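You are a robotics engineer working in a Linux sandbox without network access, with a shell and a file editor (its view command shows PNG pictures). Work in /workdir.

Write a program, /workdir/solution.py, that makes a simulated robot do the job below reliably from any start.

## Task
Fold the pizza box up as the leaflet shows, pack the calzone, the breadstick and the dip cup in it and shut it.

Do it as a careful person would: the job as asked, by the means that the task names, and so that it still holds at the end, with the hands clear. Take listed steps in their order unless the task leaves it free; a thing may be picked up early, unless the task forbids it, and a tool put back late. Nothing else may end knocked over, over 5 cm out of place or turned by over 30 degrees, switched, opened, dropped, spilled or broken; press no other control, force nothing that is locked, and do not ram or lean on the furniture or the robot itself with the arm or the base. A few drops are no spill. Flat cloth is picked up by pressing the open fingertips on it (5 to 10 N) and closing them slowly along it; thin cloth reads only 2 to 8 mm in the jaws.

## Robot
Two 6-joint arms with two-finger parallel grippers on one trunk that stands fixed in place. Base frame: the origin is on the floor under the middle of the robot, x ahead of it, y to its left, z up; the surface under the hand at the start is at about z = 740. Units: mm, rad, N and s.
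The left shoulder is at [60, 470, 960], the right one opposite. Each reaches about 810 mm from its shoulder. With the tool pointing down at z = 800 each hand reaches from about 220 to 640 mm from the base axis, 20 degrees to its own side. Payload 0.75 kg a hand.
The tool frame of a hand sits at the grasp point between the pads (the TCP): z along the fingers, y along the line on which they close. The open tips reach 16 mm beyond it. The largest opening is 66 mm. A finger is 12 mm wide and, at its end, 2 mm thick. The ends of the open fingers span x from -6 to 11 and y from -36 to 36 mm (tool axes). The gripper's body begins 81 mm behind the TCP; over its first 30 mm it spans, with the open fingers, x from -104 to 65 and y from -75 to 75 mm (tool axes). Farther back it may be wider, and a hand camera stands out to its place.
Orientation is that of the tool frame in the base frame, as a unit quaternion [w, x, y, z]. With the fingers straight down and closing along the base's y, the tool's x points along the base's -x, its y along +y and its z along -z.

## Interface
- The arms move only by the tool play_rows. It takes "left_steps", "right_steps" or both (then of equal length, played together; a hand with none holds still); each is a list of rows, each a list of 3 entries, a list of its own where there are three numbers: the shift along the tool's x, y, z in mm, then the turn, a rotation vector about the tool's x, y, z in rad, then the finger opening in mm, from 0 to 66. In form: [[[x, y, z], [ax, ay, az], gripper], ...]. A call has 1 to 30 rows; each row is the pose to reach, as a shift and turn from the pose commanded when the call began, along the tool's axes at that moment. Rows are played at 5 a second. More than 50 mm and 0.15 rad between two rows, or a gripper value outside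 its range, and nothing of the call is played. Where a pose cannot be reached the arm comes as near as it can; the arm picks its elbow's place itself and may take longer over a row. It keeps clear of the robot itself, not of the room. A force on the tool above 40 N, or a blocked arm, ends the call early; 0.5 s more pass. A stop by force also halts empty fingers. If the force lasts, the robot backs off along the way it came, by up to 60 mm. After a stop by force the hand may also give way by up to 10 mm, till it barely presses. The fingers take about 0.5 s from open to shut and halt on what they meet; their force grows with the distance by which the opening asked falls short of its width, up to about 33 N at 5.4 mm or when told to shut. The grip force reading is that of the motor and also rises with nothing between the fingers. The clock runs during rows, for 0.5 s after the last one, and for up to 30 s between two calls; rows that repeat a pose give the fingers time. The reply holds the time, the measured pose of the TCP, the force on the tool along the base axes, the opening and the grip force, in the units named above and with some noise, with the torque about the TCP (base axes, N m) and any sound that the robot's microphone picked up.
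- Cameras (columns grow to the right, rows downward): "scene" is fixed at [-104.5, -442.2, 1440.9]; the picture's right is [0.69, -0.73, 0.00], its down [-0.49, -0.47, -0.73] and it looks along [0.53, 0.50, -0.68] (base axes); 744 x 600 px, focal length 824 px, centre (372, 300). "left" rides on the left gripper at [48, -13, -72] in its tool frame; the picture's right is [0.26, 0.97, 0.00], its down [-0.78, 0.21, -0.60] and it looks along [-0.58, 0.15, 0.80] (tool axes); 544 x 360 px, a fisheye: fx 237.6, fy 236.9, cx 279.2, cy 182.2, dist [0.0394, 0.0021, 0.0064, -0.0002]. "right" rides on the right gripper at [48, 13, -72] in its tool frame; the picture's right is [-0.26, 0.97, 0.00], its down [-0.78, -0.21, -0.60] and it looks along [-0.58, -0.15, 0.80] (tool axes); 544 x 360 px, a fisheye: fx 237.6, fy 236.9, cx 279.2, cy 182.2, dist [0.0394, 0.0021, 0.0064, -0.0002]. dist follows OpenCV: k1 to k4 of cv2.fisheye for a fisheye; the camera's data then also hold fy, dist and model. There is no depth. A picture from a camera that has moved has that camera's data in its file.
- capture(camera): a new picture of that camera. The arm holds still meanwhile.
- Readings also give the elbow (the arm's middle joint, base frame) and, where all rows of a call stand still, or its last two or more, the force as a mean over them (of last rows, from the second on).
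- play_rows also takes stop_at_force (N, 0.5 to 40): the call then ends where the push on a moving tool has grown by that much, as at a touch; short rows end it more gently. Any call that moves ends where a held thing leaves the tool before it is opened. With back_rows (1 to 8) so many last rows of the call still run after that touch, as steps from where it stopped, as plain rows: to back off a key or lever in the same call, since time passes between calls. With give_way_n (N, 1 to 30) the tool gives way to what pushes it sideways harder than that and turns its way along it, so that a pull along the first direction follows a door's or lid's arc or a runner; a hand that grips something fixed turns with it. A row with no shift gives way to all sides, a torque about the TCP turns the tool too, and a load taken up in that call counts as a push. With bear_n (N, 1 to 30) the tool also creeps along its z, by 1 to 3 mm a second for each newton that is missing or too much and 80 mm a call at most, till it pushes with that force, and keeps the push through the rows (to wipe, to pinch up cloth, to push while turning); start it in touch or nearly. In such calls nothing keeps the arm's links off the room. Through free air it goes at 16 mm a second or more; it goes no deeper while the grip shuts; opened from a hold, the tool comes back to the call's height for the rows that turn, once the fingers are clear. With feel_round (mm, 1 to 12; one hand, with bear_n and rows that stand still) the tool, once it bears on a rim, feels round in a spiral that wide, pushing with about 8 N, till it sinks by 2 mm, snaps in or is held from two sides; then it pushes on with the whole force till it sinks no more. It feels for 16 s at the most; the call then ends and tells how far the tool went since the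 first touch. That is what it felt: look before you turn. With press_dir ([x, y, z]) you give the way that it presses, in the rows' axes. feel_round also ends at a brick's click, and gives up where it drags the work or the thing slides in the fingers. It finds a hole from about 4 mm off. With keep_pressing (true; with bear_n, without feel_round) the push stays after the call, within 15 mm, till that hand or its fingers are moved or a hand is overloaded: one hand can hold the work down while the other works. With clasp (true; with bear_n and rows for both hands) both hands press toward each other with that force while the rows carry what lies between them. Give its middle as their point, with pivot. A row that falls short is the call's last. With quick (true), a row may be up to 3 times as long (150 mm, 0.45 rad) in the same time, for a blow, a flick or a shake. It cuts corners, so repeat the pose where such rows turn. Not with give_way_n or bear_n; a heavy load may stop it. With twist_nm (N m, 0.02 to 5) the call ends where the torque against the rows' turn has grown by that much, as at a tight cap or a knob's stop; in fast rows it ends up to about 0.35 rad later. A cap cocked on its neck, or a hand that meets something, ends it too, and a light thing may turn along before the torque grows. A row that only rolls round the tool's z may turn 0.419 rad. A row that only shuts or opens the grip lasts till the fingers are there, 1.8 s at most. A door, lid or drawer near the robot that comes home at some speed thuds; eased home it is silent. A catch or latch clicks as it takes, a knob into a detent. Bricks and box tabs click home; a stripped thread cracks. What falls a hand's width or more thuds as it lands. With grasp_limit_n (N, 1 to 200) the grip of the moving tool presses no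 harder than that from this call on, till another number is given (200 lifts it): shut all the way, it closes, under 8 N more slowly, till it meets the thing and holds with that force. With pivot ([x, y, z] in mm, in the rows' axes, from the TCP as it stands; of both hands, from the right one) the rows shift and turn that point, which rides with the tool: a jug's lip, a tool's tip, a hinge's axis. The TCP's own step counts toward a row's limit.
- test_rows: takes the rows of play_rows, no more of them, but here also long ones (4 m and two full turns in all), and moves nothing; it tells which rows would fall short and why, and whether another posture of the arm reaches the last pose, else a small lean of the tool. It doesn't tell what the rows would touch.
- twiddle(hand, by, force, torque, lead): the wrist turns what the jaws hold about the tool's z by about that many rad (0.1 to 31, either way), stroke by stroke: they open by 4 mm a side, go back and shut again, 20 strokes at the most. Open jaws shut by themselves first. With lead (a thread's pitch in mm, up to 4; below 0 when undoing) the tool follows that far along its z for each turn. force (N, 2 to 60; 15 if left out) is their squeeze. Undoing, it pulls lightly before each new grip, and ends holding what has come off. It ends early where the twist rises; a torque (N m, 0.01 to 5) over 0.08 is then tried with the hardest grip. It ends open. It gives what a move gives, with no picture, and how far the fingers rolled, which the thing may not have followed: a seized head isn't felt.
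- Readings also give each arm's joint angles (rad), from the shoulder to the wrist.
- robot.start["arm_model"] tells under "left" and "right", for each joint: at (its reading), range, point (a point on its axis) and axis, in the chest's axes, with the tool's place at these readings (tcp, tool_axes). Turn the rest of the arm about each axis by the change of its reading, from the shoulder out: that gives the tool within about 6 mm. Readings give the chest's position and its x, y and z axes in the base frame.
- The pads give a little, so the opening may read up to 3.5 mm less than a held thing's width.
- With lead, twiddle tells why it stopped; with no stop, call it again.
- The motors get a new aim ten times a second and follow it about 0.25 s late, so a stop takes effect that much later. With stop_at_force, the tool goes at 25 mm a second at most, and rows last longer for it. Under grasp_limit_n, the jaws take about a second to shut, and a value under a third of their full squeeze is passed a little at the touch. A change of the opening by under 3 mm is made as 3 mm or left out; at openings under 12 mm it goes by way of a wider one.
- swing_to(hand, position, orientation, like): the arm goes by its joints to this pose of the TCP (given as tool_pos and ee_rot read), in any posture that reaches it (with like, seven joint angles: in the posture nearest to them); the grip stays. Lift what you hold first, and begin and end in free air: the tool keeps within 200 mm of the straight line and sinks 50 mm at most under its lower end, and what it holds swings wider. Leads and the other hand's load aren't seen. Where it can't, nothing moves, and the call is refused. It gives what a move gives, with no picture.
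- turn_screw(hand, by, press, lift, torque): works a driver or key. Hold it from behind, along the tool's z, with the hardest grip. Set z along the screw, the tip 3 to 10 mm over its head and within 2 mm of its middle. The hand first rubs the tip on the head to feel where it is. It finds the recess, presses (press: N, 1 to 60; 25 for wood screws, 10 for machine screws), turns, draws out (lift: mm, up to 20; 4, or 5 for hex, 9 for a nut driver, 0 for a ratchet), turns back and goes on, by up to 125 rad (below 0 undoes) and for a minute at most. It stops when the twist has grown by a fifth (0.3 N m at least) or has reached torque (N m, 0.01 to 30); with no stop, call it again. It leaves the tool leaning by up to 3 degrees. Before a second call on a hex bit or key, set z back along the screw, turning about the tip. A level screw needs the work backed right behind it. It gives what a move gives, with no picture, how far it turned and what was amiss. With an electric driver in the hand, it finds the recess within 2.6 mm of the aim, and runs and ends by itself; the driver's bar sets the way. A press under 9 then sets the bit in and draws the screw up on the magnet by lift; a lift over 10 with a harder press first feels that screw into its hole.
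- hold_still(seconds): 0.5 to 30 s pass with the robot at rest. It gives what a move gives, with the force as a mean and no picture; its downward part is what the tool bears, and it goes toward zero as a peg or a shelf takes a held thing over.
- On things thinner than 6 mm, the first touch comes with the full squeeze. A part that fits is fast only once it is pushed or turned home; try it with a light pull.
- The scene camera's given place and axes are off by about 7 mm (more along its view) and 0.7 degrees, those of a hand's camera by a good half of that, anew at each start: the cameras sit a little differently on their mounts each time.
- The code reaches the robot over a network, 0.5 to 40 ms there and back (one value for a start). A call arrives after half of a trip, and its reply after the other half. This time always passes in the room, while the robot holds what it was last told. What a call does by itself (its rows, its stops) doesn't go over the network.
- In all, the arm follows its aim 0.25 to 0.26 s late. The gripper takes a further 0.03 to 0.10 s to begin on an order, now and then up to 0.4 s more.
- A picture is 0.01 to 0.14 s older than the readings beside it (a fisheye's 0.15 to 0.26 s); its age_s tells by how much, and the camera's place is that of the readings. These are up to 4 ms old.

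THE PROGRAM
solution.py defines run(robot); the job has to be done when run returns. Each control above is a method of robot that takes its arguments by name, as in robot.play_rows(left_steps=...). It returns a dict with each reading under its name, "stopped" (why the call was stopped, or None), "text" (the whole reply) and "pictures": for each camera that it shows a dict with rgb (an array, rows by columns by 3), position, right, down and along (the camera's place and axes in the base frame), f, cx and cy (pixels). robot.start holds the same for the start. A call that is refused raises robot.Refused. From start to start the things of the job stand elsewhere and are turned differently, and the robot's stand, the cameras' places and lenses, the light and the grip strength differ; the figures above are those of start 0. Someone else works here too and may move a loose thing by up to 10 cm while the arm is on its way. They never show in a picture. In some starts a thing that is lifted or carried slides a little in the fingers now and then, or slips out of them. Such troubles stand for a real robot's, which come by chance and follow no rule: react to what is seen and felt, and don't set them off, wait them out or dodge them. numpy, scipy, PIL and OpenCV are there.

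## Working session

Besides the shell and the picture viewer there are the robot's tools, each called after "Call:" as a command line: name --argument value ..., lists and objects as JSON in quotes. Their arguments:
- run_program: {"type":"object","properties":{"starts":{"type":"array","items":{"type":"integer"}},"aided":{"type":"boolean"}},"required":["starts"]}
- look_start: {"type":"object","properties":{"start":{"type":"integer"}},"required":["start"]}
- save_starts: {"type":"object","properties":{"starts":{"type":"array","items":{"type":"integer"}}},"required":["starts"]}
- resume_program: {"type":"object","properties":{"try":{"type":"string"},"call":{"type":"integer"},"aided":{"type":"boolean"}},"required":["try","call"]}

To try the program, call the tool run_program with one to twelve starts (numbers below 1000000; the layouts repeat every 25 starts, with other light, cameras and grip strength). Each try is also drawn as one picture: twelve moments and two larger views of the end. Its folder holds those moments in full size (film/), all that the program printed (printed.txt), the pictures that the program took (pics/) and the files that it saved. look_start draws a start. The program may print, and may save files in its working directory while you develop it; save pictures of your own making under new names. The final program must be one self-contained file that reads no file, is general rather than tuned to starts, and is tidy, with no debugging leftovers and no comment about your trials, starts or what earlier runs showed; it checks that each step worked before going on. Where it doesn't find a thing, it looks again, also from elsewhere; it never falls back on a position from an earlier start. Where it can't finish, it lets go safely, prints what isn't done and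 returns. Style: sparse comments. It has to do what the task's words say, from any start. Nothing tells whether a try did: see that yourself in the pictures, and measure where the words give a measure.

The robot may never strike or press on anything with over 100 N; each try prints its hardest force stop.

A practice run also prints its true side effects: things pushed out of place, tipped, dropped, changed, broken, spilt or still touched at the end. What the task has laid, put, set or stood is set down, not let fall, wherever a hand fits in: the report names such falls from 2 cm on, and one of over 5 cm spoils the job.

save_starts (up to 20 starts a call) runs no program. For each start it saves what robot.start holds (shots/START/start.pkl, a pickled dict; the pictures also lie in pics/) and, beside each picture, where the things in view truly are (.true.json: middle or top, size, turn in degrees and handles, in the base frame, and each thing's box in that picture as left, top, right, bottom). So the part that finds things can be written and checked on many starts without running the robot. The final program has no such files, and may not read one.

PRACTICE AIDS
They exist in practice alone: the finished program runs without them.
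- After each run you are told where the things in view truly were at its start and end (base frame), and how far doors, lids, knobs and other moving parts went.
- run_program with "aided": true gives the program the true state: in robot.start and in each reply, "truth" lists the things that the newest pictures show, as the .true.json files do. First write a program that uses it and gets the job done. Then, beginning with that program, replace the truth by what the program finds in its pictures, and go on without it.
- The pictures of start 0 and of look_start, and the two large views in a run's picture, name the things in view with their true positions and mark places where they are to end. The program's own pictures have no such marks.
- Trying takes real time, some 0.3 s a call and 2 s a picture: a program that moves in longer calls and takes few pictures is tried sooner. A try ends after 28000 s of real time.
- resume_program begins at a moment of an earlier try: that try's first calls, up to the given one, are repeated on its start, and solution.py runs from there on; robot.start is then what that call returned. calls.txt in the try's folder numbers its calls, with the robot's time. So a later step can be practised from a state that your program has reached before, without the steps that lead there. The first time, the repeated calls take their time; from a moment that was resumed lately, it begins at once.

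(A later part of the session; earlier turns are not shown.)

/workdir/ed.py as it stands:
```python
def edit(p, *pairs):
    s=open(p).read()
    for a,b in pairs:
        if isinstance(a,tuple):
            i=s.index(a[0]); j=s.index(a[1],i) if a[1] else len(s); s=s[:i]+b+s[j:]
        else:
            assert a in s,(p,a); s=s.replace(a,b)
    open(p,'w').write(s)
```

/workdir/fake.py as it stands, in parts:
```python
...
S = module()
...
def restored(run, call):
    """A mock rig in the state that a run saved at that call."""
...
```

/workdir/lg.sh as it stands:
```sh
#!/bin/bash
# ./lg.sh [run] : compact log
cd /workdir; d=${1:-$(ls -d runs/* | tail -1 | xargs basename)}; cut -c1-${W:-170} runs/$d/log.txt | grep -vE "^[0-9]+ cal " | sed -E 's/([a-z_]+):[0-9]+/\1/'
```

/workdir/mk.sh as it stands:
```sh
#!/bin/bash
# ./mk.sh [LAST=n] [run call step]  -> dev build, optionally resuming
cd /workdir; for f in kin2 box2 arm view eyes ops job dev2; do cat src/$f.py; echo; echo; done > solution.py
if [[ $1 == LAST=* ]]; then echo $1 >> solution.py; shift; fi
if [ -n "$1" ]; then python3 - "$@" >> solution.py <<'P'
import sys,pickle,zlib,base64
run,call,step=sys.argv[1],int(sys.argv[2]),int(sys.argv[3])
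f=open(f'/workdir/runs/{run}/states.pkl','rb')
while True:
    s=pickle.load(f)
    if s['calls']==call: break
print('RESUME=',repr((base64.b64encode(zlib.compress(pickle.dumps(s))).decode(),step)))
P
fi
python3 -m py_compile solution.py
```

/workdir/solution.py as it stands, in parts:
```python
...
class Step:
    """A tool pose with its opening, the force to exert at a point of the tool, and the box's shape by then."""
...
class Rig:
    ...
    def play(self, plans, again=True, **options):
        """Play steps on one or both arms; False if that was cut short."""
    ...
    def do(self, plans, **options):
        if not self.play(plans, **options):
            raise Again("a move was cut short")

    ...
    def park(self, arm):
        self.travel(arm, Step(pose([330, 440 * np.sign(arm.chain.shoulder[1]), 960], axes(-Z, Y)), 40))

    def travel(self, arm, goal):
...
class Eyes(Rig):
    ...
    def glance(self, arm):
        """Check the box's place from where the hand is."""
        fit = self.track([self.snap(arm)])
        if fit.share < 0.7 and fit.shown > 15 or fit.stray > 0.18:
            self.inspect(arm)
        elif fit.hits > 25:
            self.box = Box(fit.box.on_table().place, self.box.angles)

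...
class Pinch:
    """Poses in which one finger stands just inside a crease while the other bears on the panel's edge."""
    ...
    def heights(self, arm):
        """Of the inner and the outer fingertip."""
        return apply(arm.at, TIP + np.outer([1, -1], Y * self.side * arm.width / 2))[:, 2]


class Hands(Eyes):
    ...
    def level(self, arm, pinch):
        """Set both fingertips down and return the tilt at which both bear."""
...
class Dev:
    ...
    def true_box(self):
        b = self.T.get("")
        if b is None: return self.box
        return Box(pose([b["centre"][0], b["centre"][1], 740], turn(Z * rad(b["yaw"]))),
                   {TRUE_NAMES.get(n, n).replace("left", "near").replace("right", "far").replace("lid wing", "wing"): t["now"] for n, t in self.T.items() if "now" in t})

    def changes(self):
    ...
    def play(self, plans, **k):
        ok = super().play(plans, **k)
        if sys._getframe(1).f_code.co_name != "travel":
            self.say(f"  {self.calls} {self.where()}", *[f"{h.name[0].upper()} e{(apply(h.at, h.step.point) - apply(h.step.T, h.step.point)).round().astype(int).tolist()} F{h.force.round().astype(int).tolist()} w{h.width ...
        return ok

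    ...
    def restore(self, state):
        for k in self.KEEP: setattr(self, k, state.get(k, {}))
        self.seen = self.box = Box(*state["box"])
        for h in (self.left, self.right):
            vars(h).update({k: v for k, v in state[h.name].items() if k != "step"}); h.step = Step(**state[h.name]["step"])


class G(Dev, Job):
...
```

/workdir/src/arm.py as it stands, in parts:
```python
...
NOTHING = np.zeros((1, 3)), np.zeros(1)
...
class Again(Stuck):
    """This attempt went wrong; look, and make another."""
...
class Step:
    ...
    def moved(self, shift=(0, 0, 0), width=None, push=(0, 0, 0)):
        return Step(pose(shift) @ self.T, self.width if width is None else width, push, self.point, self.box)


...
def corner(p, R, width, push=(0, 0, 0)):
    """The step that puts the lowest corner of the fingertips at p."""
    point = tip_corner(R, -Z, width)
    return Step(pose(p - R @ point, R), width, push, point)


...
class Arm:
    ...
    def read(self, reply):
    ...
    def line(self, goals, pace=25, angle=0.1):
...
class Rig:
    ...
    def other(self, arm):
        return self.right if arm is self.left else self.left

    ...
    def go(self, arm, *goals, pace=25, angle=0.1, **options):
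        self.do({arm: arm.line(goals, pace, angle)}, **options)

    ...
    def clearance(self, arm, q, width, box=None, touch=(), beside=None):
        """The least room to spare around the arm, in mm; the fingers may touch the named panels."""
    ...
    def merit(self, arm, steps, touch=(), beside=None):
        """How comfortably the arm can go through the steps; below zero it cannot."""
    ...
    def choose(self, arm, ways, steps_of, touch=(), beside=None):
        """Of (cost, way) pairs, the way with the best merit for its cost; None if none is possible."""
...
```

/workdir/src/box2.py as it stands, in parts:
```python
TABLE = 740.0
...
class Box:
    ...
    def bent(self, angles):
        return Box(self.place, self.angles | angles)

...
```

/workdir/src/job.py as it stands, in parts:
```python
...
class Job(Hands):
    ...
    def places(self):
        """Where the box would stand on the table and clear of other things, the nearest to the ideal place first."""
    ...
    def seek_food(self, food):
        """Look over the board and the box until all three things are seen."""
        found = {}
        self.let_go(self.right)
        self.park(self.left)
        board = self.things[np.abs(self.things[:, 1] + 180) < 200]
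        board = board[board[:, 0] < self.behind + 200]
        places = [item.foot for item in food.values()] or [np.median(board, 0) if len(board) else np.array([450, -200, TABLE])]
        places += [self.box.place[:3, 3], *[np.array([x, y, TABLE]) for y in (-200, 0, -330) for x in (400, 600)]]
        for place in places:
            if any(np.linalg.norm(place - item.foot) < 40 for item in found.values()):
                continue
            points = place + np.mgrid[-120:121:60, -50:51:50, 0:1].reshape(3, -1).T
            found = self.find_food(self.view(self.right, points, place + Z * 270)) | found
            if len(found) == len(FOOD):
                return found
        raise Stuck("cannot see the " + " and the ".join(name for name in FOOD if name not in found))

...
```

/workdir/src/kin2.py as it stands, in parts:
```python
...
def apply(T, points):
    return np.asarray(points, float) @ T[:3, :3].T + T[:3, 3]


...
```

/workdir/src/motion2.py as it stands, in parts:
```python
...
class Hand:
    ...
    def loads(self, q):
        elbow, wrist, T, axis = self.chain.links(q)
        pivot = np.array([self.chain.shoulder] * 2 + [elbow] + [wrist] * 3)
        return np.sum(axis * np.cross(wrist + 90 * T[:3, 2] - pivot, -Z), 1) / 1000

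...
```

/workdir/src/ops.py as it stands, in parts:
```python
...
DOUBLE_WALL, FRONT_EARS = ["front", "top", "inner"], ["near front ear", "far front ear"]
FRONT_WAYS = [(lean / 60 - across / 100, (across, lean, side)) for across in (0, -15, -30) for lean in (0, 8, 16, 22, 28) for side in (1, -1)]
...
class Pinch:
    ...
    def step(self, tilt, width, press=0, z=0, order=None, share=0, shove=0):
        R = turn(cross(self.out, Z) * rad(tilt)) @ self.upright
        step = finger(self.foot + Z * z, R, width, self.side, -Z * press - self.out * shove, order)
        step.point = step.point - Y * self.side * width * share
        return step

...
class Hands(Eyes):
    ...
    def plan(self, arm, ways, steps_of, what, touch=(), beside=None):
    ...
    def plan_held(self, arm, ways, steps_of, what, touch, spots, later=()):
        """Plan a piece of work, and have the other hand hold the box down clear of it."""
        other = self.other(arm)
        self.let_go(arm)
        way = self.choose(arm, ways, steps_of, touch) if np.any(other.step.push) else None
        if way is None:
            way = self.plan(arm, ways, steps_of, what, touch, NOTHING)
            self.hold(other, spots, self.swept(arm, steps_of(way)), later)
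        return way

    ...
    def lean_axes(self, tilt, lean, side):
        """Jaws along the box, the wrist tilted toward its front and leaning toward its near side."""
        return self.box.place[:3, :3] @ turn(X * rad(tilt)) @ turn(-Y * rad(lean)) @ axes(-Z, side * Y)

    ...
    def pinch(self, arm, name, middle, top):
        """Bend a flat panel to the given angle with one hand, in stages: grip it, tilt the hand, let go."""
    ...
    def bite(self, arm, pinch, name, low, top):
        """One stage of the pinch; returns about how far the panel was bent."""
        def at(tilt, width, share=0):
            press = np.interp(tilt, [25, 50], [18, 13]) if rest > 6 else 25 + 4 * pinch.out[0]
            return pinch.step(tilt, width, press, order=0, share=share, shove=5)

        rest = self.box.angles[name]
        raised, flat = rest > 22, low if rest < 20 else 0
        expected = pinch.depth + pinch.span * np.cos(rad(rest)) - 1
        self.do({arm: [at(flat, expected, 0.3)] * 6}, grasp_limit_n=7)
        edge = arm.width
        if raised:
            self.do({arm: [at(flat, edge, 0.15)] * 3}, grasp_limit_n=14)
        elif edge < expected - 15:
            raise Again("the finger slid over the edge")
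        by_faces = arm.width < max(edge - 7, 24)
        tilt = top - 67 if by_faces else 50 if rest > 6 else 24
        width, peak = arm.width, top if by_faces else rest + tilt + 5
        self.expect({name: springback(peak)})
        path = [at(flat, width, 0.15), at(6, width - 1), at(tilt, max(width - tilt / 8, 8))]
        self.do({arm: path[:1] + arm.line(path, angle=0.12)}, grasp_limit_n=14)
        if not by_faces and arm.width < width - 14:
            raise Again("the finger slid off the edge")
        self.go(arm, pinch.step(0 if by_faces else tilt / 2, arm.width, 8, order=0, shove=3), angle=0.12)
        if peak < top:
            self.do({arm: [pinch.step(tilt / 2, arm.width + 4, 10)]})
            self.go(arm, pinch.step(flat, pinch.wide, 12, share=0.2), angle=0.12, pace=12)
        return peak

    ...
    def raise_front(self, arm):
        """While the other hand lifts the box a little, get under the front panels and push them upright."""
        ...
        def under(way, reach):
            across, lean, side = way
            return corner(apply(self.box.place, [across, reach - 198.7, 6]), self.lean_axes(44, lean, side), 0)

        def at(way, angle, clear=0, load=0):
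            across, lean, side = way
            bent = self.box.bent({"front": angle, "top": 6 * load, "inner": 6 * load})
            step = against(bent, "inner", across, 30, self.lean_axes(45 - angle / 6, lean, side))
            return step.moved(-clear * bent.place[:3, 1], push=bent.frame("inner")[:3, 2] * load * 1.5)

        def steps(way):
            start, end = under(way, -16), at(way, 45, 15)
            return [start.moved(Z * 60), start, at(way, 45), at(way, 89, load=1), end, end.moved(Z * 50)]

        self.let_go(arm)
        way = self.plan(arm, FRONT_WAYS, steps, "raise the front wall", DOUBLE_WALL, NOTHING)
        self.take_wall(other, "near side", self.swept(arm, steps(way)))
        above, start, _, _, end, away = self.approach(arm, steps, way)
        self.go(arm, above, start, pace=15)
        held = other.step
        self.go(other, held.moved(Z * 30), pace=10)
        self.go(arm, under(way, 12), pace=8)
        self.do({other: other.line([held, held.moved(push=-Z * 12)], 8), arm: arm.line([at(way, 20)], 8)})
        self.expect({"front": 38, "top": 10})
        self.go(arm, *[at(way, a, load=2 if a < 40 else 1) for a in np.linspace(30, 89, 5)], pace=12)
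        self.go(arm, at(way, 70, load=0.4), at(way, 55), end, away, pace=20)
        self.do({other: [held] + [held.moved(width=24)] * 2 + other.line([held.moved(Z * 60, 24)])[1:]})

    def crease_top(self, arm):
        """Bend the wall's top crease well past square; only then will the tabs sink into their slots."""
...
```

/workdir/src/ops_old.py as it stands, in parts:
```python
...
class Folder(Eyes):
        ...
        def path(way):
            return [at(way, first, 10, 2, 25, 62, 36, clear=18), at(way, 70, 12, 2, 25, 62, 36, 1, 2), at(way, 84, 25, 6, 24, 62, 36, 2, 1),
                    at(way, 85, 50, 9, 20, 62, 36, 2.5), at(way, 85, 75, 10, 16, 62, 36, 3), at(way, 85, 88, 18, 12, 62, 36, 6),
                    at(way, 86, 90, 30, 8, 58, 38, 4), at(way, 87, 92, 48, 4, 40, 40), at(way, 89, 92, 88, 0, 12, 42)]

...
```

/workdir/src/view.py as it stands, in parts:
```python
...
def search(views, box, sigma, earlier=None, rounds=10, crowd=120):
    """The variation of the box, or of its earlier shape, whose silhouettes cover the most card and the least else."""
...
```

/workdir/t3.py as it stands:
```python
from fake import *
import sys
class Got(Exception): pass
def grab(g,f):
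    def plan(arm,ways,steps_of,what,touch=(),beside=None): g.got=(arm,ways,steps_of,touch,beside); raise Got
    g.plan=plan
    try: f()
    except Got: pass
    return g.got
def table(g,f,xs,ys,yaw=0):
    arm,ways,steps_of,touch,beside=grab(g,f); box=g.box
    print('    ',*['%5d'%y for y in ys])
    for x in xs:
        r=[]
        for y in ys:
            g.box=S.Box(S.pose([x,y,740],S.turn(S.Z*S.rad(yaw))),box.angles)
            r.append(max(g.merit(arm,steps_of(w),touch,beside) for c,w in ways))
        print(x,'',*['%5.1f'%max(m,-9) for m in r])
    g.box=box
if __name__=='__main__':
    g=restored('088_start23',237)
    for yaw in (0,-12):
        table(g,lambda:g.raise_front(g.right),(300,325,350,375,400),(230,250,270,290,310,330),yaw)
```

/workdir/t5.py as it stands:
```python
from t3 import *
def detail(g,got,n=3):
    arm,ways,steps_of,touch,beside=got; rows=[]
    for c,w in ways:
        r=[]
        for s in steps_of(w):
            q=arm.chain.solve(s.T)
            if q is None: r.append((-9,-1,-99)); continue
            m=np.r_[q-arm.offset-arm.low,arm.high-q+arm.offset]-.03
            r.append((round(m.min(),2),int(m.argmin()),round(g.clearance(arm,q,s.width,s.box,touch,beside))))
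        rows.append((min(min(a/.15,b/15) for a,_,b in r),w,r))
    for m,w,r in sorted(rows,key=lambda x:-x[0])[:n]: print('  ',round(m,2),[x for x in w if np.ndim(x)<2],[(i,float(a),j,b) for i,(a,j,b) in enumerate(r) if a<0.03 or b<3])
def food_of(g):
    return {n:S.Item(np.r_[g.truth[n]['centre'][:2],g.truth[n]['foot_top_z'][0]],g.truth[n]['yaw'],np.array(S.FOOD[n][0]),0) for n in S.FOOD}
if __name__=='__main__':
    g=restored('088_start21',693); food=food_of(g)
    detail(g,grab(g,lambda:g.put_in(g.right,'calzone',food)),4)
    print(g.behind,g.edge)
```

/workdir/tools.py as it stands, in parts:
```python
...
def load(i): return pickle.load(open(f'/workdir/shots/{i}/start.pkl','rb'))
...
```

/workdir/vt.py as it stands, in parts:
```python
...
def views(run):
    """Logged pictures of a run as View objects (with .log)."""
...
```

View /workdir/v/a.png

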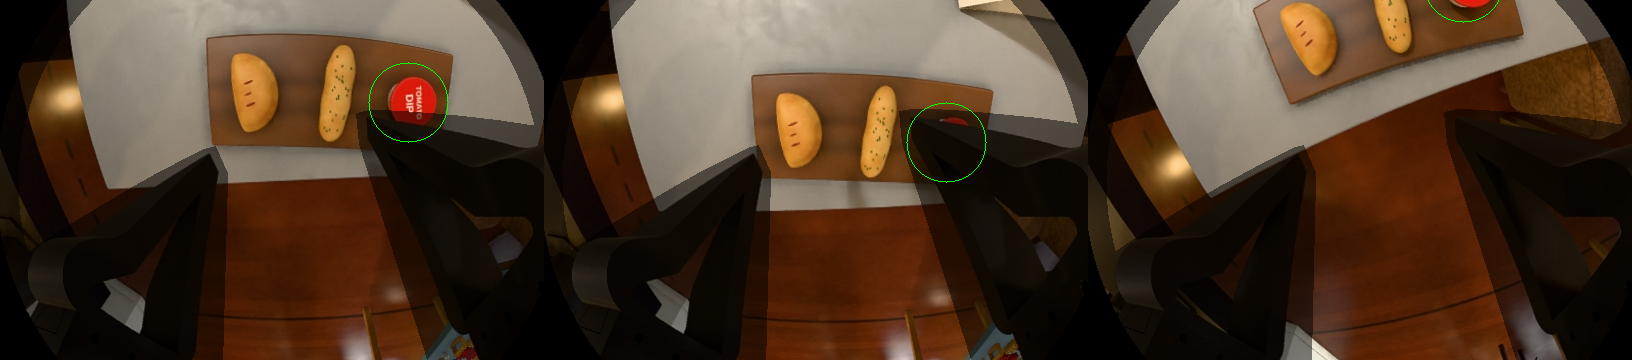

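```bash
cd /workdir && python3 - <<'P'
from ed import edit
edit('src/job.py',("""        places += [self.box.place[:3, 3], *[np.array([x, y, TABLE]) for y in (-200, 0, -330) for x in (400, 600)]]
""","""        grid = np.mgrid[330:700:120, -320:20:110, TABLE:TABLE + 1].reshape(3, -1).T
        places += [self.box.place[:3, 3], *sorted(grid, key=lambda place: np.linalg.norm(place - places[0]))]
"""))
edit('src/ops.py',("""            across, lean, side = way
            return corner(apply(self.box.place, [across, reach - 198.7, 6]), self.lean_axes(44, lean, side), 0)

        def at(way, angle, clear=0, load=0):
            across, lean, side = way
""","""            across, lean, side, height = way
            return corner(apply(self.box.place, [across, reach - 198.7, height]), self.lean_axes(44, lean, side), 0)

        def at(way, angle, clear=0, load=0):
            across, lean, side, _ = way
"""),
("start, end = under(way, -16), at(way, 45, 15)\n            return [start.moved(Z * 60),","start, end = under(way, -14), at(way, 45, 15)\n            return [start.moved(Z * 45),"),
("""        way = self.plan(arm, FRONT_WAYS, steps, "raise the front wall", DOUBLE_WALL, NOTHING)
""","""        ways = [(cost + height / 50, (*way, height)) for cost, way in FRONT_WAYS for height in (6, 14, 22)]
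        way = self.plan(arm, ways, steps, "raise the front wall", DOUBLE_WALL, NOTHING)
"""),
("self.go(other, held.moved(Z * 30), pace=10)","self.go(other, held.moved(Z * (22 + 1.4 * way[3])), pace=10)"),
("arm: arm.line([at(way, 20)], 8)})","arm: arm.line([at(way, 18 + way[3] / 3)], 8)})"))
P
python3 t5.py; cat > t4.py <<'P'
from t5 import *
g=restored('088_start23',237)
table(g,lambda:g.raise_front(g.right),(325,350,375,400),(190,210,230,250,270))
g.box=g.box.bent({'front':38,'top':10})
table(g,lambda:g.crease_top(g.right),(325,350,375,400),(190,210,230,250,270))
P
python3 t4.py; awk '/###### 6/{c=1} c' runs/088_start20/log.txt | sed -E 's/([a-z_]+):[0-9]+/\1/' | cut -c1-150 | head -30
```

```text
   0.47 [180, -90, 24, -8, 8, 0] []
   0.47 [180, -90, 24, -8, 8, 180] []
   0.47 [180, -90, 30, -8, 8, 0] []
   0.4 [180, -90, 30, -8, 8, 180] []
560 272.0
       190   210   230   250   270
325    0.2   0.2   0.2   0.5   0.7
350    0.2   0.2   0.2   0.5   0.3
375    0.2   0.2   0.3   0.5  -1.0
400    0.2   0.2   0.3   0.4  -1.0
       190   210   230   250   270
325    0.4   0.4   0.6   0.5   0.7
350   -0.4  -0.2   0.1   0.2   0.8
375   -0.4   0.1   0.1   0.4   1.0
400   -0.4   0.1   0.1   0.4   1.0
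###### 6 the back wall call 416
== fold the back call 416 t 1285
419 glance l 49/54 s0 d=[3,-1] -0 
  420 lift_lid L e[-1,0,0] F[2,-1,3] w22.1/0 
  421 take_card L e[-1,1,-1] F[1,-2,0] w1.9/32 @=388,97,1 nw=89
  422 lift_lid L e[0,1,0] F[6,-3,-4] w1.9/33 ba=21 li=1 ns=89 nbe=84 nw=90 fs=89 fbe=84
  423 lift_lid L e[0,-1,0] F[0,0,-6] w21.8/0 ba=10
428 inspect l 212/228 s0 d=[6,-5] -0 ba=11/10 li=-3/-2
== fold the back call 428 t 1343
430 glance l 52/72 s0 d=[7,-4] 0 
  431 raise_back L e[-2,0,0] F[-6,-2,4] w0.0/24 li=-2
  STOP raise_back stopped in row 8 (left hand): the force on the tool passed its limit at 40 N (the readings are from after the  [0. 1. 4.] [1. 1. 2.]
  436 raise_back R e[7,-4,-1] F[7,10,21] w4.2/0 @=405,85,-3 ba=49 li=68 fl=63 nbe=101 fbe=100
  436 raise_back L e[0,1,0] F[-1,2,-1] w0.0/24 
!! Again a move was cut short
  437 back_off R e[2,2,4] F[-3,-6,5] w17.9/0 @=404,83,-2 ba=48 li=69 fl=62 nbe=96 fbe=95
  438 back_off R e[2,0,0] F[6,12,-4] w17.9/0 @=400,41,-1 tilt13 ba=39 li=56 fl=46 nbe=85 fbe=85 bre=[466,-175,760,54,0] dip=[404,-130,762,60,0]
443 inspect l 236/256 s0 d=[3,-5] -1 ba=18/18 li=32/56
== carry to [385. 100.] left near side call 443
  plan grip the near side [-10, 0, 1]
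446 glance l 52/67 s0 d=[0,-5] -1 
  447 take_wall L e[0,0,0] F[1,-2,3] w24.0/0 @=390,43,4 ba=18 li=31 fl=53 nbe=84 fbe=84
  448 take_card L e[0,0,-1] F[0,-1,5] w1.9/33 
  449 carry L e[-1,-2,0] F[6,-10,-5] w1.9/33 @=382,102,0 ns=90
  450 carry L e[-1,0,-1] F[0,0,-5] w23.7/0 
452 inspect l 121/122 s0 d=[3,-5] -1 
== fold the back call 452 t 1427
  plan raise the back wall [90, -1]
  plan hold the box [(0, -10)]
454 glance r 26/26 s0 d=[3,-5] -1 
```

```bash
cd /workdir
./mk.sh LAST=7 088_start20 428 6 && echo 'SPLIT=["raise_back"]; MAXCALL=460' >> solution.py
```

```text
(no output)
```

Call:
resume_program --try "runs/088_start20" --call 428 --aided true

```text
start 20: the program ran to its end; ended at 1106 s after 29 calls; force stops 0; side effects: none; picture: runs/089_start20/film.png
truly, at the start (base frame, mm): pizza box middle [389.0, 149.0, 741.0], turned -12.0 degrees; calzone middle [540.0, -218.0, 761.0], turned 67.0 degrees; pizza box inside top [390.0, 151.0, 743.0], turned -12.0 degrees; breadstick middle [466.0, -176.0, 760.0], turned 54.0 degrees; dip cup middle [396.0, -137.0, 762.0], turned 70.0 degrees; serving board middle [466.0, -176.0, 745.0], turned 60.0 degrees; pizza box inner wall middle [353.0, -22.0, 741.0], turned to 0.0 degrees (shut 90.0, open 0.0); pizza box wall top middle [359.0, 6.0, 741.0], turned to -0.0 degrees (shut 90.0, open 0.0); pizza box front wall middle [365.0, 35.0, 741.0], turned to -0.0 degrees (shut 90.0, open 0.0); pizza box left side middle [280.0, 173.0, 741.0], turned to 0.0 degrees (shut 90.0, open 0.0); pizza box left front ear middle [255.0, 58.0, 741.0], turned to -0.0 degrees (shut 90.0, open 0.0); pizza box right front ear middle [474.0, 11.0, 741.0], turned to -0.0 degrees (shut 90.0,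 open 0.0); pizza box right side middle [499.0, 126.0, 741.0], turned to 0.0 degrees (shut 90.0, open 0.0); pizza box back wall middle [414.0, 264.0, 741.0], turned to -0.0 degrees (shut 90.0, open 0.0); pizza box left back ear middle [304.0, 287.0, 741.0], turned to 0.0 degrees (shut 90.0, open 0.0); pizza box right back ear middle [523.0, 240.0, 741.0], turned to 0.0 degrees (shut 90.0, open 0.0)
truly, at the end (base frame, mm): pizza box middle [388.0, 92.0, 741.0], turned 0.0 degrees; calzone middle [540.0, -217.0, 761.0], turned 67.0 degrees; pizza box inside top [388.0, 94.0, 743.0], turned 0.0 degrees; breadstick middle [466.0, -174.0, 760.0], turned 54.0 degrees; dip cup middle [404.0, -128.0, 762.0], turned 60.0 degrees; pizza box lid flap middle [388.0, 347.0, 910.0], turned to 60.9 degrees (shut 90.0, open 0.0); pizza box left lid wing middle [308.0, 278.0, 847.0], turned to 95.1 degrees (shut 90.0, open 0.0); pizza box lid middle [388.0, 289.0, 830.0], turned to 7.2 degrees (shut 90.0, open 0.0); pizza box right lid wing middle [470.0, 277.0, 847.0], turned to 88.5 degrees (shut 90.0, open 0.0); pizza box back wall middle [388.0, 205.0, 756.0], turned to 35.7 degrees (shut 90.0, open 0.0); pizza box left back ear middle [329.0, 183.0, 767.0], turned to 84.9 degrees (shut 90.0, open 0.0); pizza box right back ear middle [446.0, 183.0, 767.0], turned to 84.8 degrees (shut 90.0, open 0.0); scrap tray middle [370.0, 710.0, 751.0], turned -90.0 degrees; serving board middle [466.0, -174.0, 745.0], turned 60.0 degrees; pizza box left side middle [301.0, 92.0, 767.0], turned to 89.3 degrees (shut 90.0, open 0.0); pizza box right side middle [475.0, 92.0, 767.0], turned to 89.3 degrees (shut 90.0, open 0.0)
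truly, parts that move: pizza box inner wall turns from 90 (shut) to 0 (open) degrees: 0 at the start, 0 to 110.1 on the way, 88.8 at the end; pizza box wall top turns from 90 (shut) to 0 (open) degrees: -0 at the start, -0 to 96.5 on the way, 90.4 at the end; pizza box front wall turns from 90 (shut) to 0 (open) degrees: -0 at the start, -7.7 to 90.5 on the way, 89.4 at the end; pizza box left side turns from 90 (shut) to 0 (open) degrees: 0 at the start, 0 to 163.3 on the way, 89.3 at the end; pizza box left front ear turns from 90 (shut) to 0 (open) degrees: -0 at the start, -78.8 to 143.6 on the way, 89.6 at the end; pizza box right front ear turns from 90 (shut) to 0 (open) degrees: -0 at the start, -76.9 to 141 on the way, 89.6 at the end; pizza box right side turns from 90 (shut) to 0 (open) degrees: 0 at the start, 0 to 162.5 on the way, 89.3 at the end; pizza box back wall turns from 90 (shut) to 0 (open) degrees: -0 at the start, -1.9 to 90.5 on the way, 35.7 at the end
ALL DONE
457 calls 76 s @=388,92,0 fr=89 to=90 in=89 ba=36 li=7 fl=61 ns=89 nfe=90 nbe=85 nw=95 fs=89 ffe=90 fbe=85 fw=88 cal=[540,-217,761,67,0] bre=[466,-174,760,54,0] dip=[404,-128,762,60,0] ser=[466,-174,745,60,0]
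```

```bash
cd /workdir && W=130 ./lg.sh | head -24
```

```text
###### 6 the back wall call 428
== fold the back call 428 t 0
430 glance l 53/70 s0 d=[7,-5] 0 
  431 raise_back L e[0,0,0] F[8,3,-4] w0.0/24 
  432 raise_back L e[-1,0,-1] F[-6,-2,4] w0.0/24 
  433 raise_back L e[-1,2,-1] F[6,3,-6] w0.0/24 
  434 raise_back L e[-1,7,-1] F[6,4,-5] w0.0/25 @=389,97,1 ba=19 li=1
  435 raise_back L e[-1,4,0] F[-1,2,-4] w0.0/24 ba=30 li=6
  436 raise_back L e[0,2,0] F[-1,1,-5] w0.0/24 ba=40 li=10 nbe=86 fbe=86
  437 raise_back L e[0,1,1] F[0,2,-4] w0.0/24 ba=52 li=12 nbe=87 fbe=87
  438 raise_back L e[0,2,0] F[-1,1,-5] w0.0/24 ba=65 nbe=88 fbe=88
  439 raise_back L e[0,2,-1] F[-7,3,-1] w0.0/24 ba=79 nbe=89 fbe=89
  440 raise_back L e[1,1,0] F[-7,5,0] w0.0/25 ba=90 li=11 nbe=90 fbe=90
  441 raise_back L e[4,5,0] F[-7,8,3] w0.0/24 li=22 nw=98
  442 raise_back L e[32,34,3] F[-9,25,10] w0.0/24 @=390,96,0 ba=88 li=26
  443 raise_back L e[0,0,2] F[8,-4,-3] w0.0/25 ba=86 li=17 nbe=89 nw=95 fbe=89
  444 raise_back L e[0,-1,1] F[9,-2,-2] w0.0/24 ba=72 li=14 nbe=88 fbe=88
  445 raise_back L e[0,-1,0] F[8,-1,-2] w0.0/24 ba=58 li=12 nbe=87 fbe=87
  446 raise_back L e[0,0,1] F[1,0,3] w0.0/24 ba=44 li=9 nbe=86 fbe=86
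  447 raise_back L e[0,-1,0] F[-6,-1,1] w0.0/24 ba=36 li=8 nbe=85 fbe=85
  448 raise_back L e[-1,0,1] F[0,0,-5] w0.0/24 
453 inspect l 208/217 s0 d=[4,-5] -1 ba=35/36 li=9/8
!! withdraw None
  454 back_off R e[2,4,5] F[1,4,2] w18.2/0 @=389,94,0 li=7
```

```bash
cd /workdir && ls runs/089_start20/film | tr '\n' ' '; grep -nE "^ *(44[0-3]) " runs/089_start20/calls.txt | cut -c1-60; grep "plan hold" runs/088_start20/log.txt | tail -4; python3 - <<'P'
from fake import *
g=restored('088_start20',428); R=g.right; T=R.step.T
print(T[:3,3].round(),'z',T[:3,2].round(2),'x',T[:3,0].round(2))
for b,l in ((90,12),(90,24),(90,36)): print(round(g.clearance(R,R.aim,6,g.box.bent({'back':b,'lid':l}),(),S.NOTHING)),end=' ')
print(g.box.angles['flap'])
P
```

```text
00_0s.png 01_43s.png 02_87s.png 03_128s.png 04_180s.png 05_254s.png 06_330s.png 07_467s.png 08_647s.png 09_803s.png 10_945s.png 11_1106s.png 440:440 1064.7 s play_rows
441:441 1065.8 s play_rows
442:442 1067.0 s play_rows
443:443 1068.5 s play_rows
  plan hold the box [(0, 35)]
  plan hold the box [(0, -10)]
  plan hold the box [(0, -10)]
  plan hold the box [(0, -10)]
[386. 125. 758.] z [ 0.26  0.46 -0.85] x [ 0.87 -0.49  0.  ]
-8 -17 -36 62.609112941704055
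```

```bash
cd /workdir && python3 - <<'P'
from ed import edit
edit('src/ops.py',("        way = self.choose(arm, ways, steps_of, touch) if np.any(other.step.push) else None\n",
"""        holding = np.any(other.step.push) and all(self.clearance(other, other.aim, 6, box, beside=NOTHING) > 0 for box in later)
        way = self.choose(arm, ways, steps_of, touch) if holding else None
"""))
P
awk '/== fold the far wing call/{c++} c==1||c==2||c==9' runs/088_start21/log.txt | sed '/fold the flap/,$d' | grep -E "plan|level|bite|glance|!!|inspect" | sed -E 's/([a-z_]+):[0-9]+/\1/' | cut -c1-120 | head -40
```

```text
  plan lift the far wing [245, 7, -1]
381 glance l 96/107 s0 d=[-5,3] -1 
  382 level L e[-1,0,0] F[2,1,3] w60.3/0 
  383 level L e[-1,0,1] F[-2,1,20] w60.3/0 
  384 level L e[-1,0,2] F[-7,2,17] w59.6/0 
  385 level L e[-1,0,0] F[8,-2,12] w59.6/0 
  386 bite L e[0,0,0] F[12,-2,24] w51.8/5 
  387 bite L e[-8,-2,-3] F[-2,-2,29] w31.4/0 @=405,117,1
!! Again the finger slid off the edge
395 inspect l 180/180 s0 d=[-4,3] -0 fw=-0/0
  plan lift the far wing [245, 7, -1]
397 glance l 96/108 s0 d=[-6,4] -1 
  398 level L e[-1,0,0] F[2,-1,3] w59.9/0 
  399 level L e[-1,1,1] F[-3,1,20] w60.3/0 
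  400 level L e[0,0,2] F[-7,1,17] w59.6/0 
  401 level L e[0,0,0] F[7,-2,14] w59.9/0 
  402 bite L e[0,0,0] F[16,-2,22] w51.1/10 
  403 bite L e[-15,-1,-9] F[-5,-1,23] w0.0/0 @=409,119,1
!! Again the finger slid off the edge
411 inspect l 178/178 s0 d=[-4,3] 0 fw=-0/0
  plan lift the far wing [245, 7, -1]
512 glance l 104/109 s0 d=[-5,3] -0 
  513 level L e[-1,0,1] F[2,-1,4] w59.6/0 
  514 level L e[-1,0,1] F[-3,0,18] w59.9/0 @=407,119,4
  515 level L e[0,0,2] F[-6,1,18] w59.2/0 
  516 level L e[-1,0,0] F[6,0,13] w59.2/0 
  517 bite L e[0,0,0] F[9,-1,21] w50.7/9 @=406,119,4
  518 bite L e[0,-1,1] F[10,-2,26] w48.8/12 fw=32
  519 bite L e[-1,0,0] F[-1,1,12] w39.6/13 @=405,117,6 fw=14
  520 bite L e[2,1,1] F[8,-2,10] w42.9/0 fw=10
  521 bite L e[-2,-2,0] F[-8,1,17] w59.9/1 @=404,116,7 fw=8
  522 bite L e[-6,-2,0] F[1,-1,20] w39.6/4 fw=7
  523 bite L e[-3,-4,3] F[-6,2,31] w38.5/13 @=405,116,7 fw=60
  524 bite L e[-2,-4,2] F[-5,1,16] w38.5/12 @=404,116,7 fw=35
  525 bite L e[-3,-4,1] F[-8,2,18] w42.2/0 @=405,116,6 fw=26
  526 bite L e[-2,-4,0] F[-6,0,16] w60.3/1 @=404,116,6 fw=24
  527 bite L e[-7,-4,-1] F[1,-1,21] w38.1/6 @=404,116,7
  528 bite L e[-4,-4,0] F[6,-2,18] w37.7/13 
  529 bite L e[-4,-7,2] F[-5,-1,28] w35.9/14 fw=76
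  530 bite L e[-2,-5,2] F[-5,1,16] w35.1/12 @=403,117,6 fw=52
```

```bash
cd /workdir && cat > t7.py <<'P'
import glob,re,collections,sys
st=collections.defaultdict(lambda:[0,0]); runs=collections.defaultdict(list)
for f in sorted(sum((glob.glob(f'runs/{g}/log.txt') for g in sys.argv[1:]),[])):
    for blk in re.split(r'\n(?=== )',open(f).read()):
        m=re.search(r'plan lift the (.*) \[(.*)\]',blk)
        if not m or 'bite' not in blk: continue
        n=len(re.findall(r' bite:',blk)); bad='!! Again the finger' in blk
        if bad and n>2: continue
        w=m[2].split(', '); k=(m[1],w[1],w[2]); st[k][0]+=1; st[k][1]+=bad
        if bad: runs[k].append(f.split('/')[1][1:].replace('_start','.'))
for k in sorted(st): print(k,st[k],' '.join(runs[k]))
P
python3 t7.py '086*' '087*' '088*'
```

```text
('far side', '0', '-1') [24, 0] 
('far wing', '0', '-1') [11, 1] 88.45
('far wing', '7', '-1') [21, 13] 87.18 87.3 88.21 88.21 88.21 88.21 88.21 88.21 88.21 88.21 88.31 88.46 88.46
('flap', '0', '-1') [23, 3] 87.8 87.8 88.46
('near side', '0', '-1') [10, 0] 
('near side', '0', '1') [15, 1] 87.6
('near wing', '-7', '-1') [6, 1] 87.16
('near wing', '-7', '1') [6, 0] 
('near wing', '0', '-1') [2, 0] 
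('near wing', '0', '1') [11, 1] 87.13
```

```bash
cd /workdir && cat > t4.py <<'P'
from t5 import *
import re
for run in ('088_start21','088_start46','087_start3','087_start18','088_start31'):
    call=int(re.search(r'== fold the far wing call (\d+)',open(f'runs/{run}/log.txt').read())[1])
    g=restored(run,call); arm,ways,steps_of,touch,beside=got=grab(g,lambda:g.pinch(g.left,'far wing',245,115))
    print(run,g.box.place[:2,3].round(),round(g.box.yaw),{l:round(max(g.merit(arm,steps_of(w),touch,beside) for c,w in ways if w[1]==l),2) for l in (0,7,-7)})
    detail(g,(arm,[(c,w) for c,w in ways if w[1]==0],steps_of,touch,beside),1)
table(g,lambda:g.pinch(g.left,'far wing',245,115),(385,),(100,))
P
python3 t4.py 2>&1 | sed 's/np.float64//g'
```

```text
088_start21 [401. 119.] 1 {0: (0.01), 7: (0.48), -7: (-1.85)}
   0.0 [220, 0, -1] [(2, 0.0, 4, 50)]
088_start46 [397.  98.] 0 {0: (0.17), 7: (0.48), -7: (-1.68)}
   0.2 [220, 0, -1] []
087_start3 [390. 100.] -1 {0: (0.05), 7: (0.48), -7: (-1.81)}
   0.07 [220, 0, -1] [(2, 0.01, 4, 51)]
087_start18 [401. 100.] -1 {0: (0.12), 7: (0.48), -7: (-1.7)}
   0.13 [220, 0, -1] [(2, 0.02, 4, 44)]
088_start31 [396.  99.] -1 {0: (0.15), 7: (0.48), -7: (-1.68)}
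   0.13 [220, 0, -1] [(2, 0.02, 4, 47)]
       100
385    0.5
```

```bash
cd /workdir && grep -m1 "== fold the far wing call" runs/088_start21/log.txt && cat > src/e41.py <<'P'
def run(robot):
    import base64, zlib
    state = pickle.loads(zlib.decompress(base64.b64decode(RESUME[0])))
    robot.start.setdefault("pictures", {})
    for h in ("left", "right"): robot.start["pictures"].setdefault(h, {"position": np.zeros(3)})
    g = G(robot); g.restore(state); g.changes(); arm = g.left; name = "far wing"
    for way, dlow, grip, wait, press in TESTS:
        g.park(g.right)
        p = Pinch(g.box, name, *way); g.travel(arm, p.step(0, p.wide, z=70)); g.glance(arm); p = Pinch(g.box, name, *way)
        low = g.level(arm, p) + dlow
        at = lambda tilt, width, share=0: p.step(tilt, width, press, order=0, share=share, shove=5)
        g.do({arm: [at(low, p.depth + p.span - 1, 0.3)] * 6}, grasp_limit_n=7); w = arm.width
        out = [f"{way} {dlow} {grip} {wait} {press} low {low:.1f} w{w:.0f} h{(p.heights(arm) - TABLE).round(1)}"]
        g.do({arm: [at(low, w, 0.15)] * wait}, grasp_limit_n=grip)
        for t in (0, 3, 6, 12, 24):
            g.do({arm: arm.line([at(t, w - t / 8)], angle=0.12)}, grasp_limit_n=grip)
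            out.append(f"|{t}: w{arm.width:.0f}/{arm.squeeze:.0f} h{(p.heights(arm) - TABLE).round(1)} {g.true_box().angles[name]:.0f}")
            if arm.width < w - 14 or t == 6 and SHORTT: break
        print(*out)
        if arm.width > w - 14: g.go(arm, at(0, arm.width), angle=0.12)
        free = Step(arm.at, min(66, arm.width + 5)); g.play({arm: [free]})
        g.go(arm, free.moved(Z * 9), p.step(0, p.wide, z=12), p.step(0, p.wide, z=75))
P
./mk.sh 088_start21 378 5 2>&1 | tail -1; cat src/e41.py >> solution.py; echo 'SHORTT=1; TESTS=[((245,7,-1),0,14,1,29),((245,7,-1),0,14,1,29),((245,0,-1),0,14,1,29),((220,0,-1),0,14,1,29),((245,7,-1),-1,14,1,29),((245,7,-1),0,18,1,29),((245,7,-1),0,14,1,22),((245,3.5,-1),0,14,1,29)]' >> solution.py
```

```text
== fold the far wing call 379 t 1123
EOFError: Ran out of input
```

```bash
cd /workdir && ./mk.sh 088_start21 379 5; cat src/e41.py >> solution.py; echo 'SHORTT=1; TESTS=[((245,7,-1),0,14,1,29),((245,7,-1),0,14,1,29),((245,0,-1),0,14,1,29),((220,0,-1),0,14,1,29),((245,7,-1),-1,14,1,29),((245,7,-1),0,18,1,29),((245,7,-1),0,14,1,22),((245,3.5,-1),0,14,1,29)]' >> solution.py
```

```text
(no output)
```

Call:
resume_program --try "runs/088_start21" --call 379 --aided true

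```text
start 21: the program ran to its end; ended at 1090 s after 120 calls; force stops 1, the hardest at 40 N; side effects: none; picture: runs/090_start21/film.png
truly, at the start (base frame, mm): pizza box middle [436.0, 244.0, 741.0], turned -33.0 degrees; calzone middle [571.0, -77.0, 761.0], turned 101.0 degrees; pizza box inside top [437.0, 246.0, 743.0], turned -33.0 degrees; breadstick middle [486.0, -83.0, 760.0], turned 88.0 degrees; dip cup middle [407.0, -88.0, 762.0], turned 104.0 degrees; serving board middle [486.0, -83.0, 745.0], turned 94.0 degrees; pizza box front wall middle [371.0, 146.0, 741.0], turned to -0.0 degrees (shut 90.0, open 0.0); pizza box left front ear middle [277.0, 208.0, 741.0], turned to -0.0 degrees (shut 90.0, open 0.0); pizza box left side middle [342.0, 306.0, 741.0], turned to 0.0 degrees (shut 90.0, open 0.0); pizza box wall top middle [355.0, 122.0, 741.0], turned to -0.0 degrees (shut 90.0, open 0.0); pizza box inner wall middle [340.0, 98.0, 741.0], turned to 0.0 degrees (shut 90.0, open 0.0); pizza box right front ear middle [465.0, 85.0, 741.0], turned to -0.0 degrees (shut 90.0, open 0.0); pizza box right side middle [529.0, 183.0, 741.0], turned to 0.0 degrees (shut 90.0, open 0.0); pizza box back wall middle [500.0, 342.0, 741.0], turned to -0.0 degrees (shut 90.0, open 0.0); pizza box left back ear middle [406.0, 403.0, 741.0], turned to 0.0 degrees (shut 90.0, open 0.0); pizza box right back ear middle [593.0, 280.0, 741.0], turned to 0.0 degrees (shut 90.0, open 0.0)
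truly, at the end (base frame, mm): pizza box middle [387.0, 115.0, 742.0], turned 4.0 degrees; calzone middle [571.0, -77.0, 761.0], turned 101.0 degrees; pizza box inside top [387.0, 117.0, 743.0], turned 4.0 degrees; breadstick middle [486.0, -83.0, 760.0], turned 88.0 degrees; dip cup middle [412.0, -17.0, 760.0], turned 84.0 degrees; pizza box right lid wing middle [471.0, 355.0, 742.0], turned to 1.0 degrees (shut 90.0, open 0.0); pizza box lid middle [370.0, 344.0, 741.0], turned to 0.0 degrees (shut 90.0, open 0.0); pizza box lid flap middle [362.0, 451.0, 742.0], turned to 0.1 degrees (shut 90.0, open 0.0); pizza box right back ear middle [438.0, 211.0, 767.0], turned to 83.3 degrees (shut 90.0, open 0.0); pizza box back wall middle [378.0, 232.0, 742.0], turned to -0.0 degrees (shut 90.0, open 0.0); pizza box left lid wing middle [279.0, 340.0, 759.0], turned to 63.6 degrees (shut 90.0, open 0.0); pizza box left back ear middle [322.0, 202.0, 767.0], turned to 82.9 degrees (shut 90.0, open 0.0); pizza box right side middle [473.0, 122.0, 767.0], turned to 89.9 degrees (shut 90.0, open 0.0); pizza box left side middle [301.0, 109.0, 767.0], turned to 89.9 degrees (shut 90.0, open 0.0); leaflet middle [808.0, 237.0, 873.0], turned -90.0 degrees; pizza box wall top middle [393.0, 27.0, 793.0], turned to 83.7 degrees (shut 90.0, open 0.0)
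truly, parts that move: pizza box front wall turns from 90 (shut) to 0 (open) degrees: -0 at the start, -5.4 to 91 on the way, 89.5 at the end; pizza box left front ear turns from 90 (shut) to 0 (open) degrees: -0 at the start, -78.8 to 150.9 on the way, 89.6 at the end; pizza box left side turns from 90 (shut) to 0 (open) degrees: 0 at the start, 0 to 163.3 on the way, 89.9 at the end; pizza box wall top turns from 90 (shut) to 0 (open) degrees: -0 at the start, -0.1 to 97.2 on the way, 83.7 at the end; pizza box inner wall turns from 90 (shut) to 0 (open) degrees: 0 at the start, -5.1 to 110.7 on the way, 95.5 at the end; pizza box right front ear turns from 90 (shut) to 0 (open) degrees: -0 at the start, -77.2 to 142.8 on the way, 89.6 at the end; pizza box right side turns from 90 (shut) to 0 (open) degrees: 0 at the start, 0 to 162.7 on the way, 89.9 at the end; pizza box back wall turns from 90 (shut) to 0 (open) degrees: -0 at the start, -1.8 to 1.1 on the way, -0 at the end
(245, 7, -1) 0 14 1 29 low -2.4 w51 h[2.8 0.7] |0: w51/13 h[2.9 2.7] 3 |3: w51/12 h[3.1 5.6] 7 |6: w51/12 h[3.1 8.1] 10
(245, 7, -1) 0 14 1 29 low -2.3 w51 h[2.8 1. ] |0: w51/13 h[2.9 2.6] 3 |3: w51/12 h[3.1 5.4] 7 |6: w50/12 h[3.1 8.2] 11
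(245, 0, -1) 0 14 1 29 low -2.5 w50 h[2.5 0.5] |0: w50/12 h[2.7 2.7] 4 |3: w50/12 h[2.9 5.4] 7 |6: w50/12 h[2.7 7.9] 11
(220, 0, -1) 0 14 1 29 low -2.2 w50 h[2.5 0.8] |0: w50/13 h[2.5 2.2] 3 |3: w50/12 h[2.9 5.4] 7 |6: w50/12 h[2.8 7.9] 11
(245, 7, -1) -1 14 1 29 low -3.1 w55 h[2.9 0.4] |0: w49/12 h[2.9 2.9] 4 |3: w49/12 h[3.2 5.6] 8 |6: w49/13 h[3.3 8.3] 11
(245, 7, -1) 0 18 1 29 low -2.4 w52 h[3.  0.9] |0: w52/16 h[3.  2.9] 4 |3: w52/16 h[3.1 5.3] 7 |6: w51/16 h[2.8 8. ] 11
(245, 7, -1) 0 14 1 22 low -2.4 w51 h[3.1 0.9] |0: w51/13 h[3.2 2.8] 3 |3: w51/12 h[3.3 5.7] 7 |6: w51/11 h[3.4 8.4] 11
(245, 3.5, -1) 0 14 1 29 low -2.6 w51 h[2.6 0.5] |0: w51/12 h[2.7 2.5] 4 |3: w50/12 h[3.  5.2] 7 |6: w50/11 h[3.  7.9] 11
```

```bash
cd /workdir && python3 - <<'P'
from ed import edit
edit('src/ops.py',("""        if raised:
            self.do({arm: [at(flat, edge, 0.15)] * 3}, grasp_limit_n=14)
        elif edge < expected - 15:
            raise Again("the finger slid over the edge")
""","""        if edge < expected - 15 and not raised:
            raise Again("the finger slid over the edge")
        self.do({arm: [at(flat, edge, 0.15)] * 3}, grasp_limit_n=14)
"""),
("""        path = [at(flat, width, 0.15), at(6, width - 1), at(tilt, max(width - tilt / 8, 8))]
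        self.do({arm: path[:1] + arm.line(path, angle=0.12)}, grasp_limit_n=14)
""","""        if rest < 6:
            for start in (0, 3):
                self.go(arm, at(start, width), angle=0.03, grasp_limit_n=14)
        self.go(arm, at(6, width - 1), at(tilt, max(width - tilt / 8, 8)), angle=0.12, grasp_limit_n=14)
"""))
P
for r in runs/088_start*; do echo -n "${r#runs/088_}: "; sed '/###### 7/,$d' $r/log.txt | grep -E "dip=|cal=|bre=" | sed -E 's/:[0-9]+//; s/ [LR] e\[.* w[0-9./]+//; s/ (@|fr|to|in|ba|li|fl|ns|fs|nfe|ffe|nbe|fbe|nw|fw|ser)=[^ ]*//g' | tail -n +2 | cut -c1-60 | head -5 | tr '\n' ';'; echo; done
```

```text
start20:   438 back_off tilt13 bre=[466,-175,760,54,0] dip=[404,-130,;
start21:   289 carry dip=[412,-20,762,83,36];  290 carry dip=[413,-20,762,83,36];  296 take_card dip=[412,-20,762,83,36];  297 carry dip=[412,-20,761,83,34];  310 hold dip=[413,-20,761,83,35];
start23: 
start28: 
start31: 
start39: 
start45: 
start46: 
start47: 
start48: 
```

```bash
cd /workdir && W=150 ./lg.sh 088_start21 | awk '/###### 4/{c=1} c' | grep -E "^==|^!!|carry|inspect" | sed -E 's/ [LR] e\[.* w[0-9./]+//' | head -24
```

```text
== crease the wall's top call 230 t 729
248 inspect l 103/112 s1 d=[-2,3] -1 fr=13/12 to=52/50
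== carry to [385. 125.] left near side call 248
  253 carry @=389,121,1
  254 carry 
256 inspect l 116/120 s0 d=[-3,3] -0 
== roll the inner wall over call 256 t 802
!! Again a move was cut short
278 inspect r 66/218 s15 d=[-2,-30] 0 fr=83/48 to=61/38 in=18/-0
278 inspect r 148/198 s1 d=[-4,2] -0 fr=45/48 to=43/38 in=-4/-0
281 inspect r 150/244 s4 d=[-4,-29] -1 fr=82/48 to=56/38 in=31/-0
281 inspect r 216/263 s1 d=[-3,1] -0 fr=46/48 to=40/38 in=-1/-0
== carry to [385. 115.] left near side call 281
  289 carry @=389,115,1 ns=90 nfe=87 dip=[412,-20,762,83,36]
  290 carry @=390,115,1 dip=[413,-20,762,83,36]
292 inspect l 119/121 s0 d=[-2,3] 1 
== roll the inner wall over call 292 t 908
!! NoWay the right arm finds no way to roll the inner wall over
== carry to [385. 120.] left near side call 292
  297 carry @=386,116,1 dip=[412,-20,761,83,34]
  298 carry 
300 inspect l 118/122 s0 d=[-2,4] 0 
306 inspect r 124/143 s1 d=[-4,3] 0 fr=47/48 to=37/38 in=-1/-0
== roll the inner wall over call 306 t 941
```

```bash
cd /workdir && W=190 ./lg.sh 088_start21 | awk '/== roll the inner wall over call 256/{c=1} c' | head -19; W=190 ./lg.sh 088_start21 | grep -E "^  28[3-8]"; python3 - <<'P'
import pickle
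f=open('runs/088_start21/views.pkl','rb')
while 1:
    e=pickle.load(f)
    if 'track' in e: continue
    if 240<e['call']<290: print(e['call'],e['T']['dip cup']['centre'],end=';')
    if e['call']>290: break
P
```

```text
== roll the inner wall over call 256 t 802
  plan roll the inner wall over [0, 22, 1, 45]
  plan hold the box [(0, 60)]
259 glance l 20/28 s0 d=[-3,3] -0 
  260 hold L e[0,1,1] F[-5,3,4] w5.9/0 
  261 hold L e[0,1,0] F[0,1,23] w4.1/0 @=389,120,1
263 glance r 29/31 s0 d=[-4,3] 0 
  264 roll R e[3,4,17] F[-7,-11,18] w42.5/0 @=390,121,1 fr=88 to=43 in=-1 ns=88 nfe=89 fs=85 ffe=90 dip=[412,-15,759,84,24]
  STOP roll stopped in row 3 (right hand): the force on the tool passed its limit at 40 N (the readings are from after the [-2.  1.  5.] [-2. -3.  5.]
  STOP roll stopped in row 2 (right hand): the held thing left the tool; the commanded pose is now the measured one [-0.  1.  2.] [-1. -2.  0.]
  270 roll L e[1,1,0] F[1,1,-3] w5.9/0 @=393,148,2 fr=74 to=16 in=-3 nfe=88 nbe=83 ffe=87
  270 roll R e[2,-2,-1] F[0,-1,-3] w2.6/11 
!! Again a move was cut short
  271 back_off L e[2,-2,5] F[-3,0,0] w19.6/0 @=395,151,2 fr=68 to=21 in=-2 nfe=87 ffe=86
  272 back_off L e[0,0,0] F[8,-1,-5] w20.0/0 @=393,164,2 tilt2 fr=53 to=33 ba=1 li=1 nfe=86 ffe=83
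  273 back_off R e[1,0,0] F[5,10,0] w16.3/0 @=393,164,2 fr=48 to=36 in=-1 ba=0 li=0 nfe=85 ffe=82
  274 back_off R e[1,0,1] F[2,4,-4] w16.3/0 @=392,164,2 to=38 in=0
278 inspect r 66/218 s15 d=[-2,-30] 0 fr=83/48 to=61/38 in=18/-0
278 inspect r 148/198 s1 d=[-4,2] -0 fr=45/48 to=43/38 in=-4/-0
  287 take_wall L e[0,1,0] F[0,-3,3] w24.1/0 
  288 take_card L e[-1,2,-1] F[-3,2,5] w1.9/26 @=390,164,2 ns=89 nfe=86
246 [407.0, -88.0, 762.0];248 [407.0, -88.0, 762.0];250 [407.0, -88.0, 762.0];256 [407.0, -88.0, 762.0];259 [407.0, -88.0, 762.0];263 [407.0, -88.0, 762.0];276 [412.0, -15.0, 759.0];278 [412.0, -15.0, 759.0];281 [412.0, -15.0, 759.0];286 [412.0, -15.0, 759.0];
```

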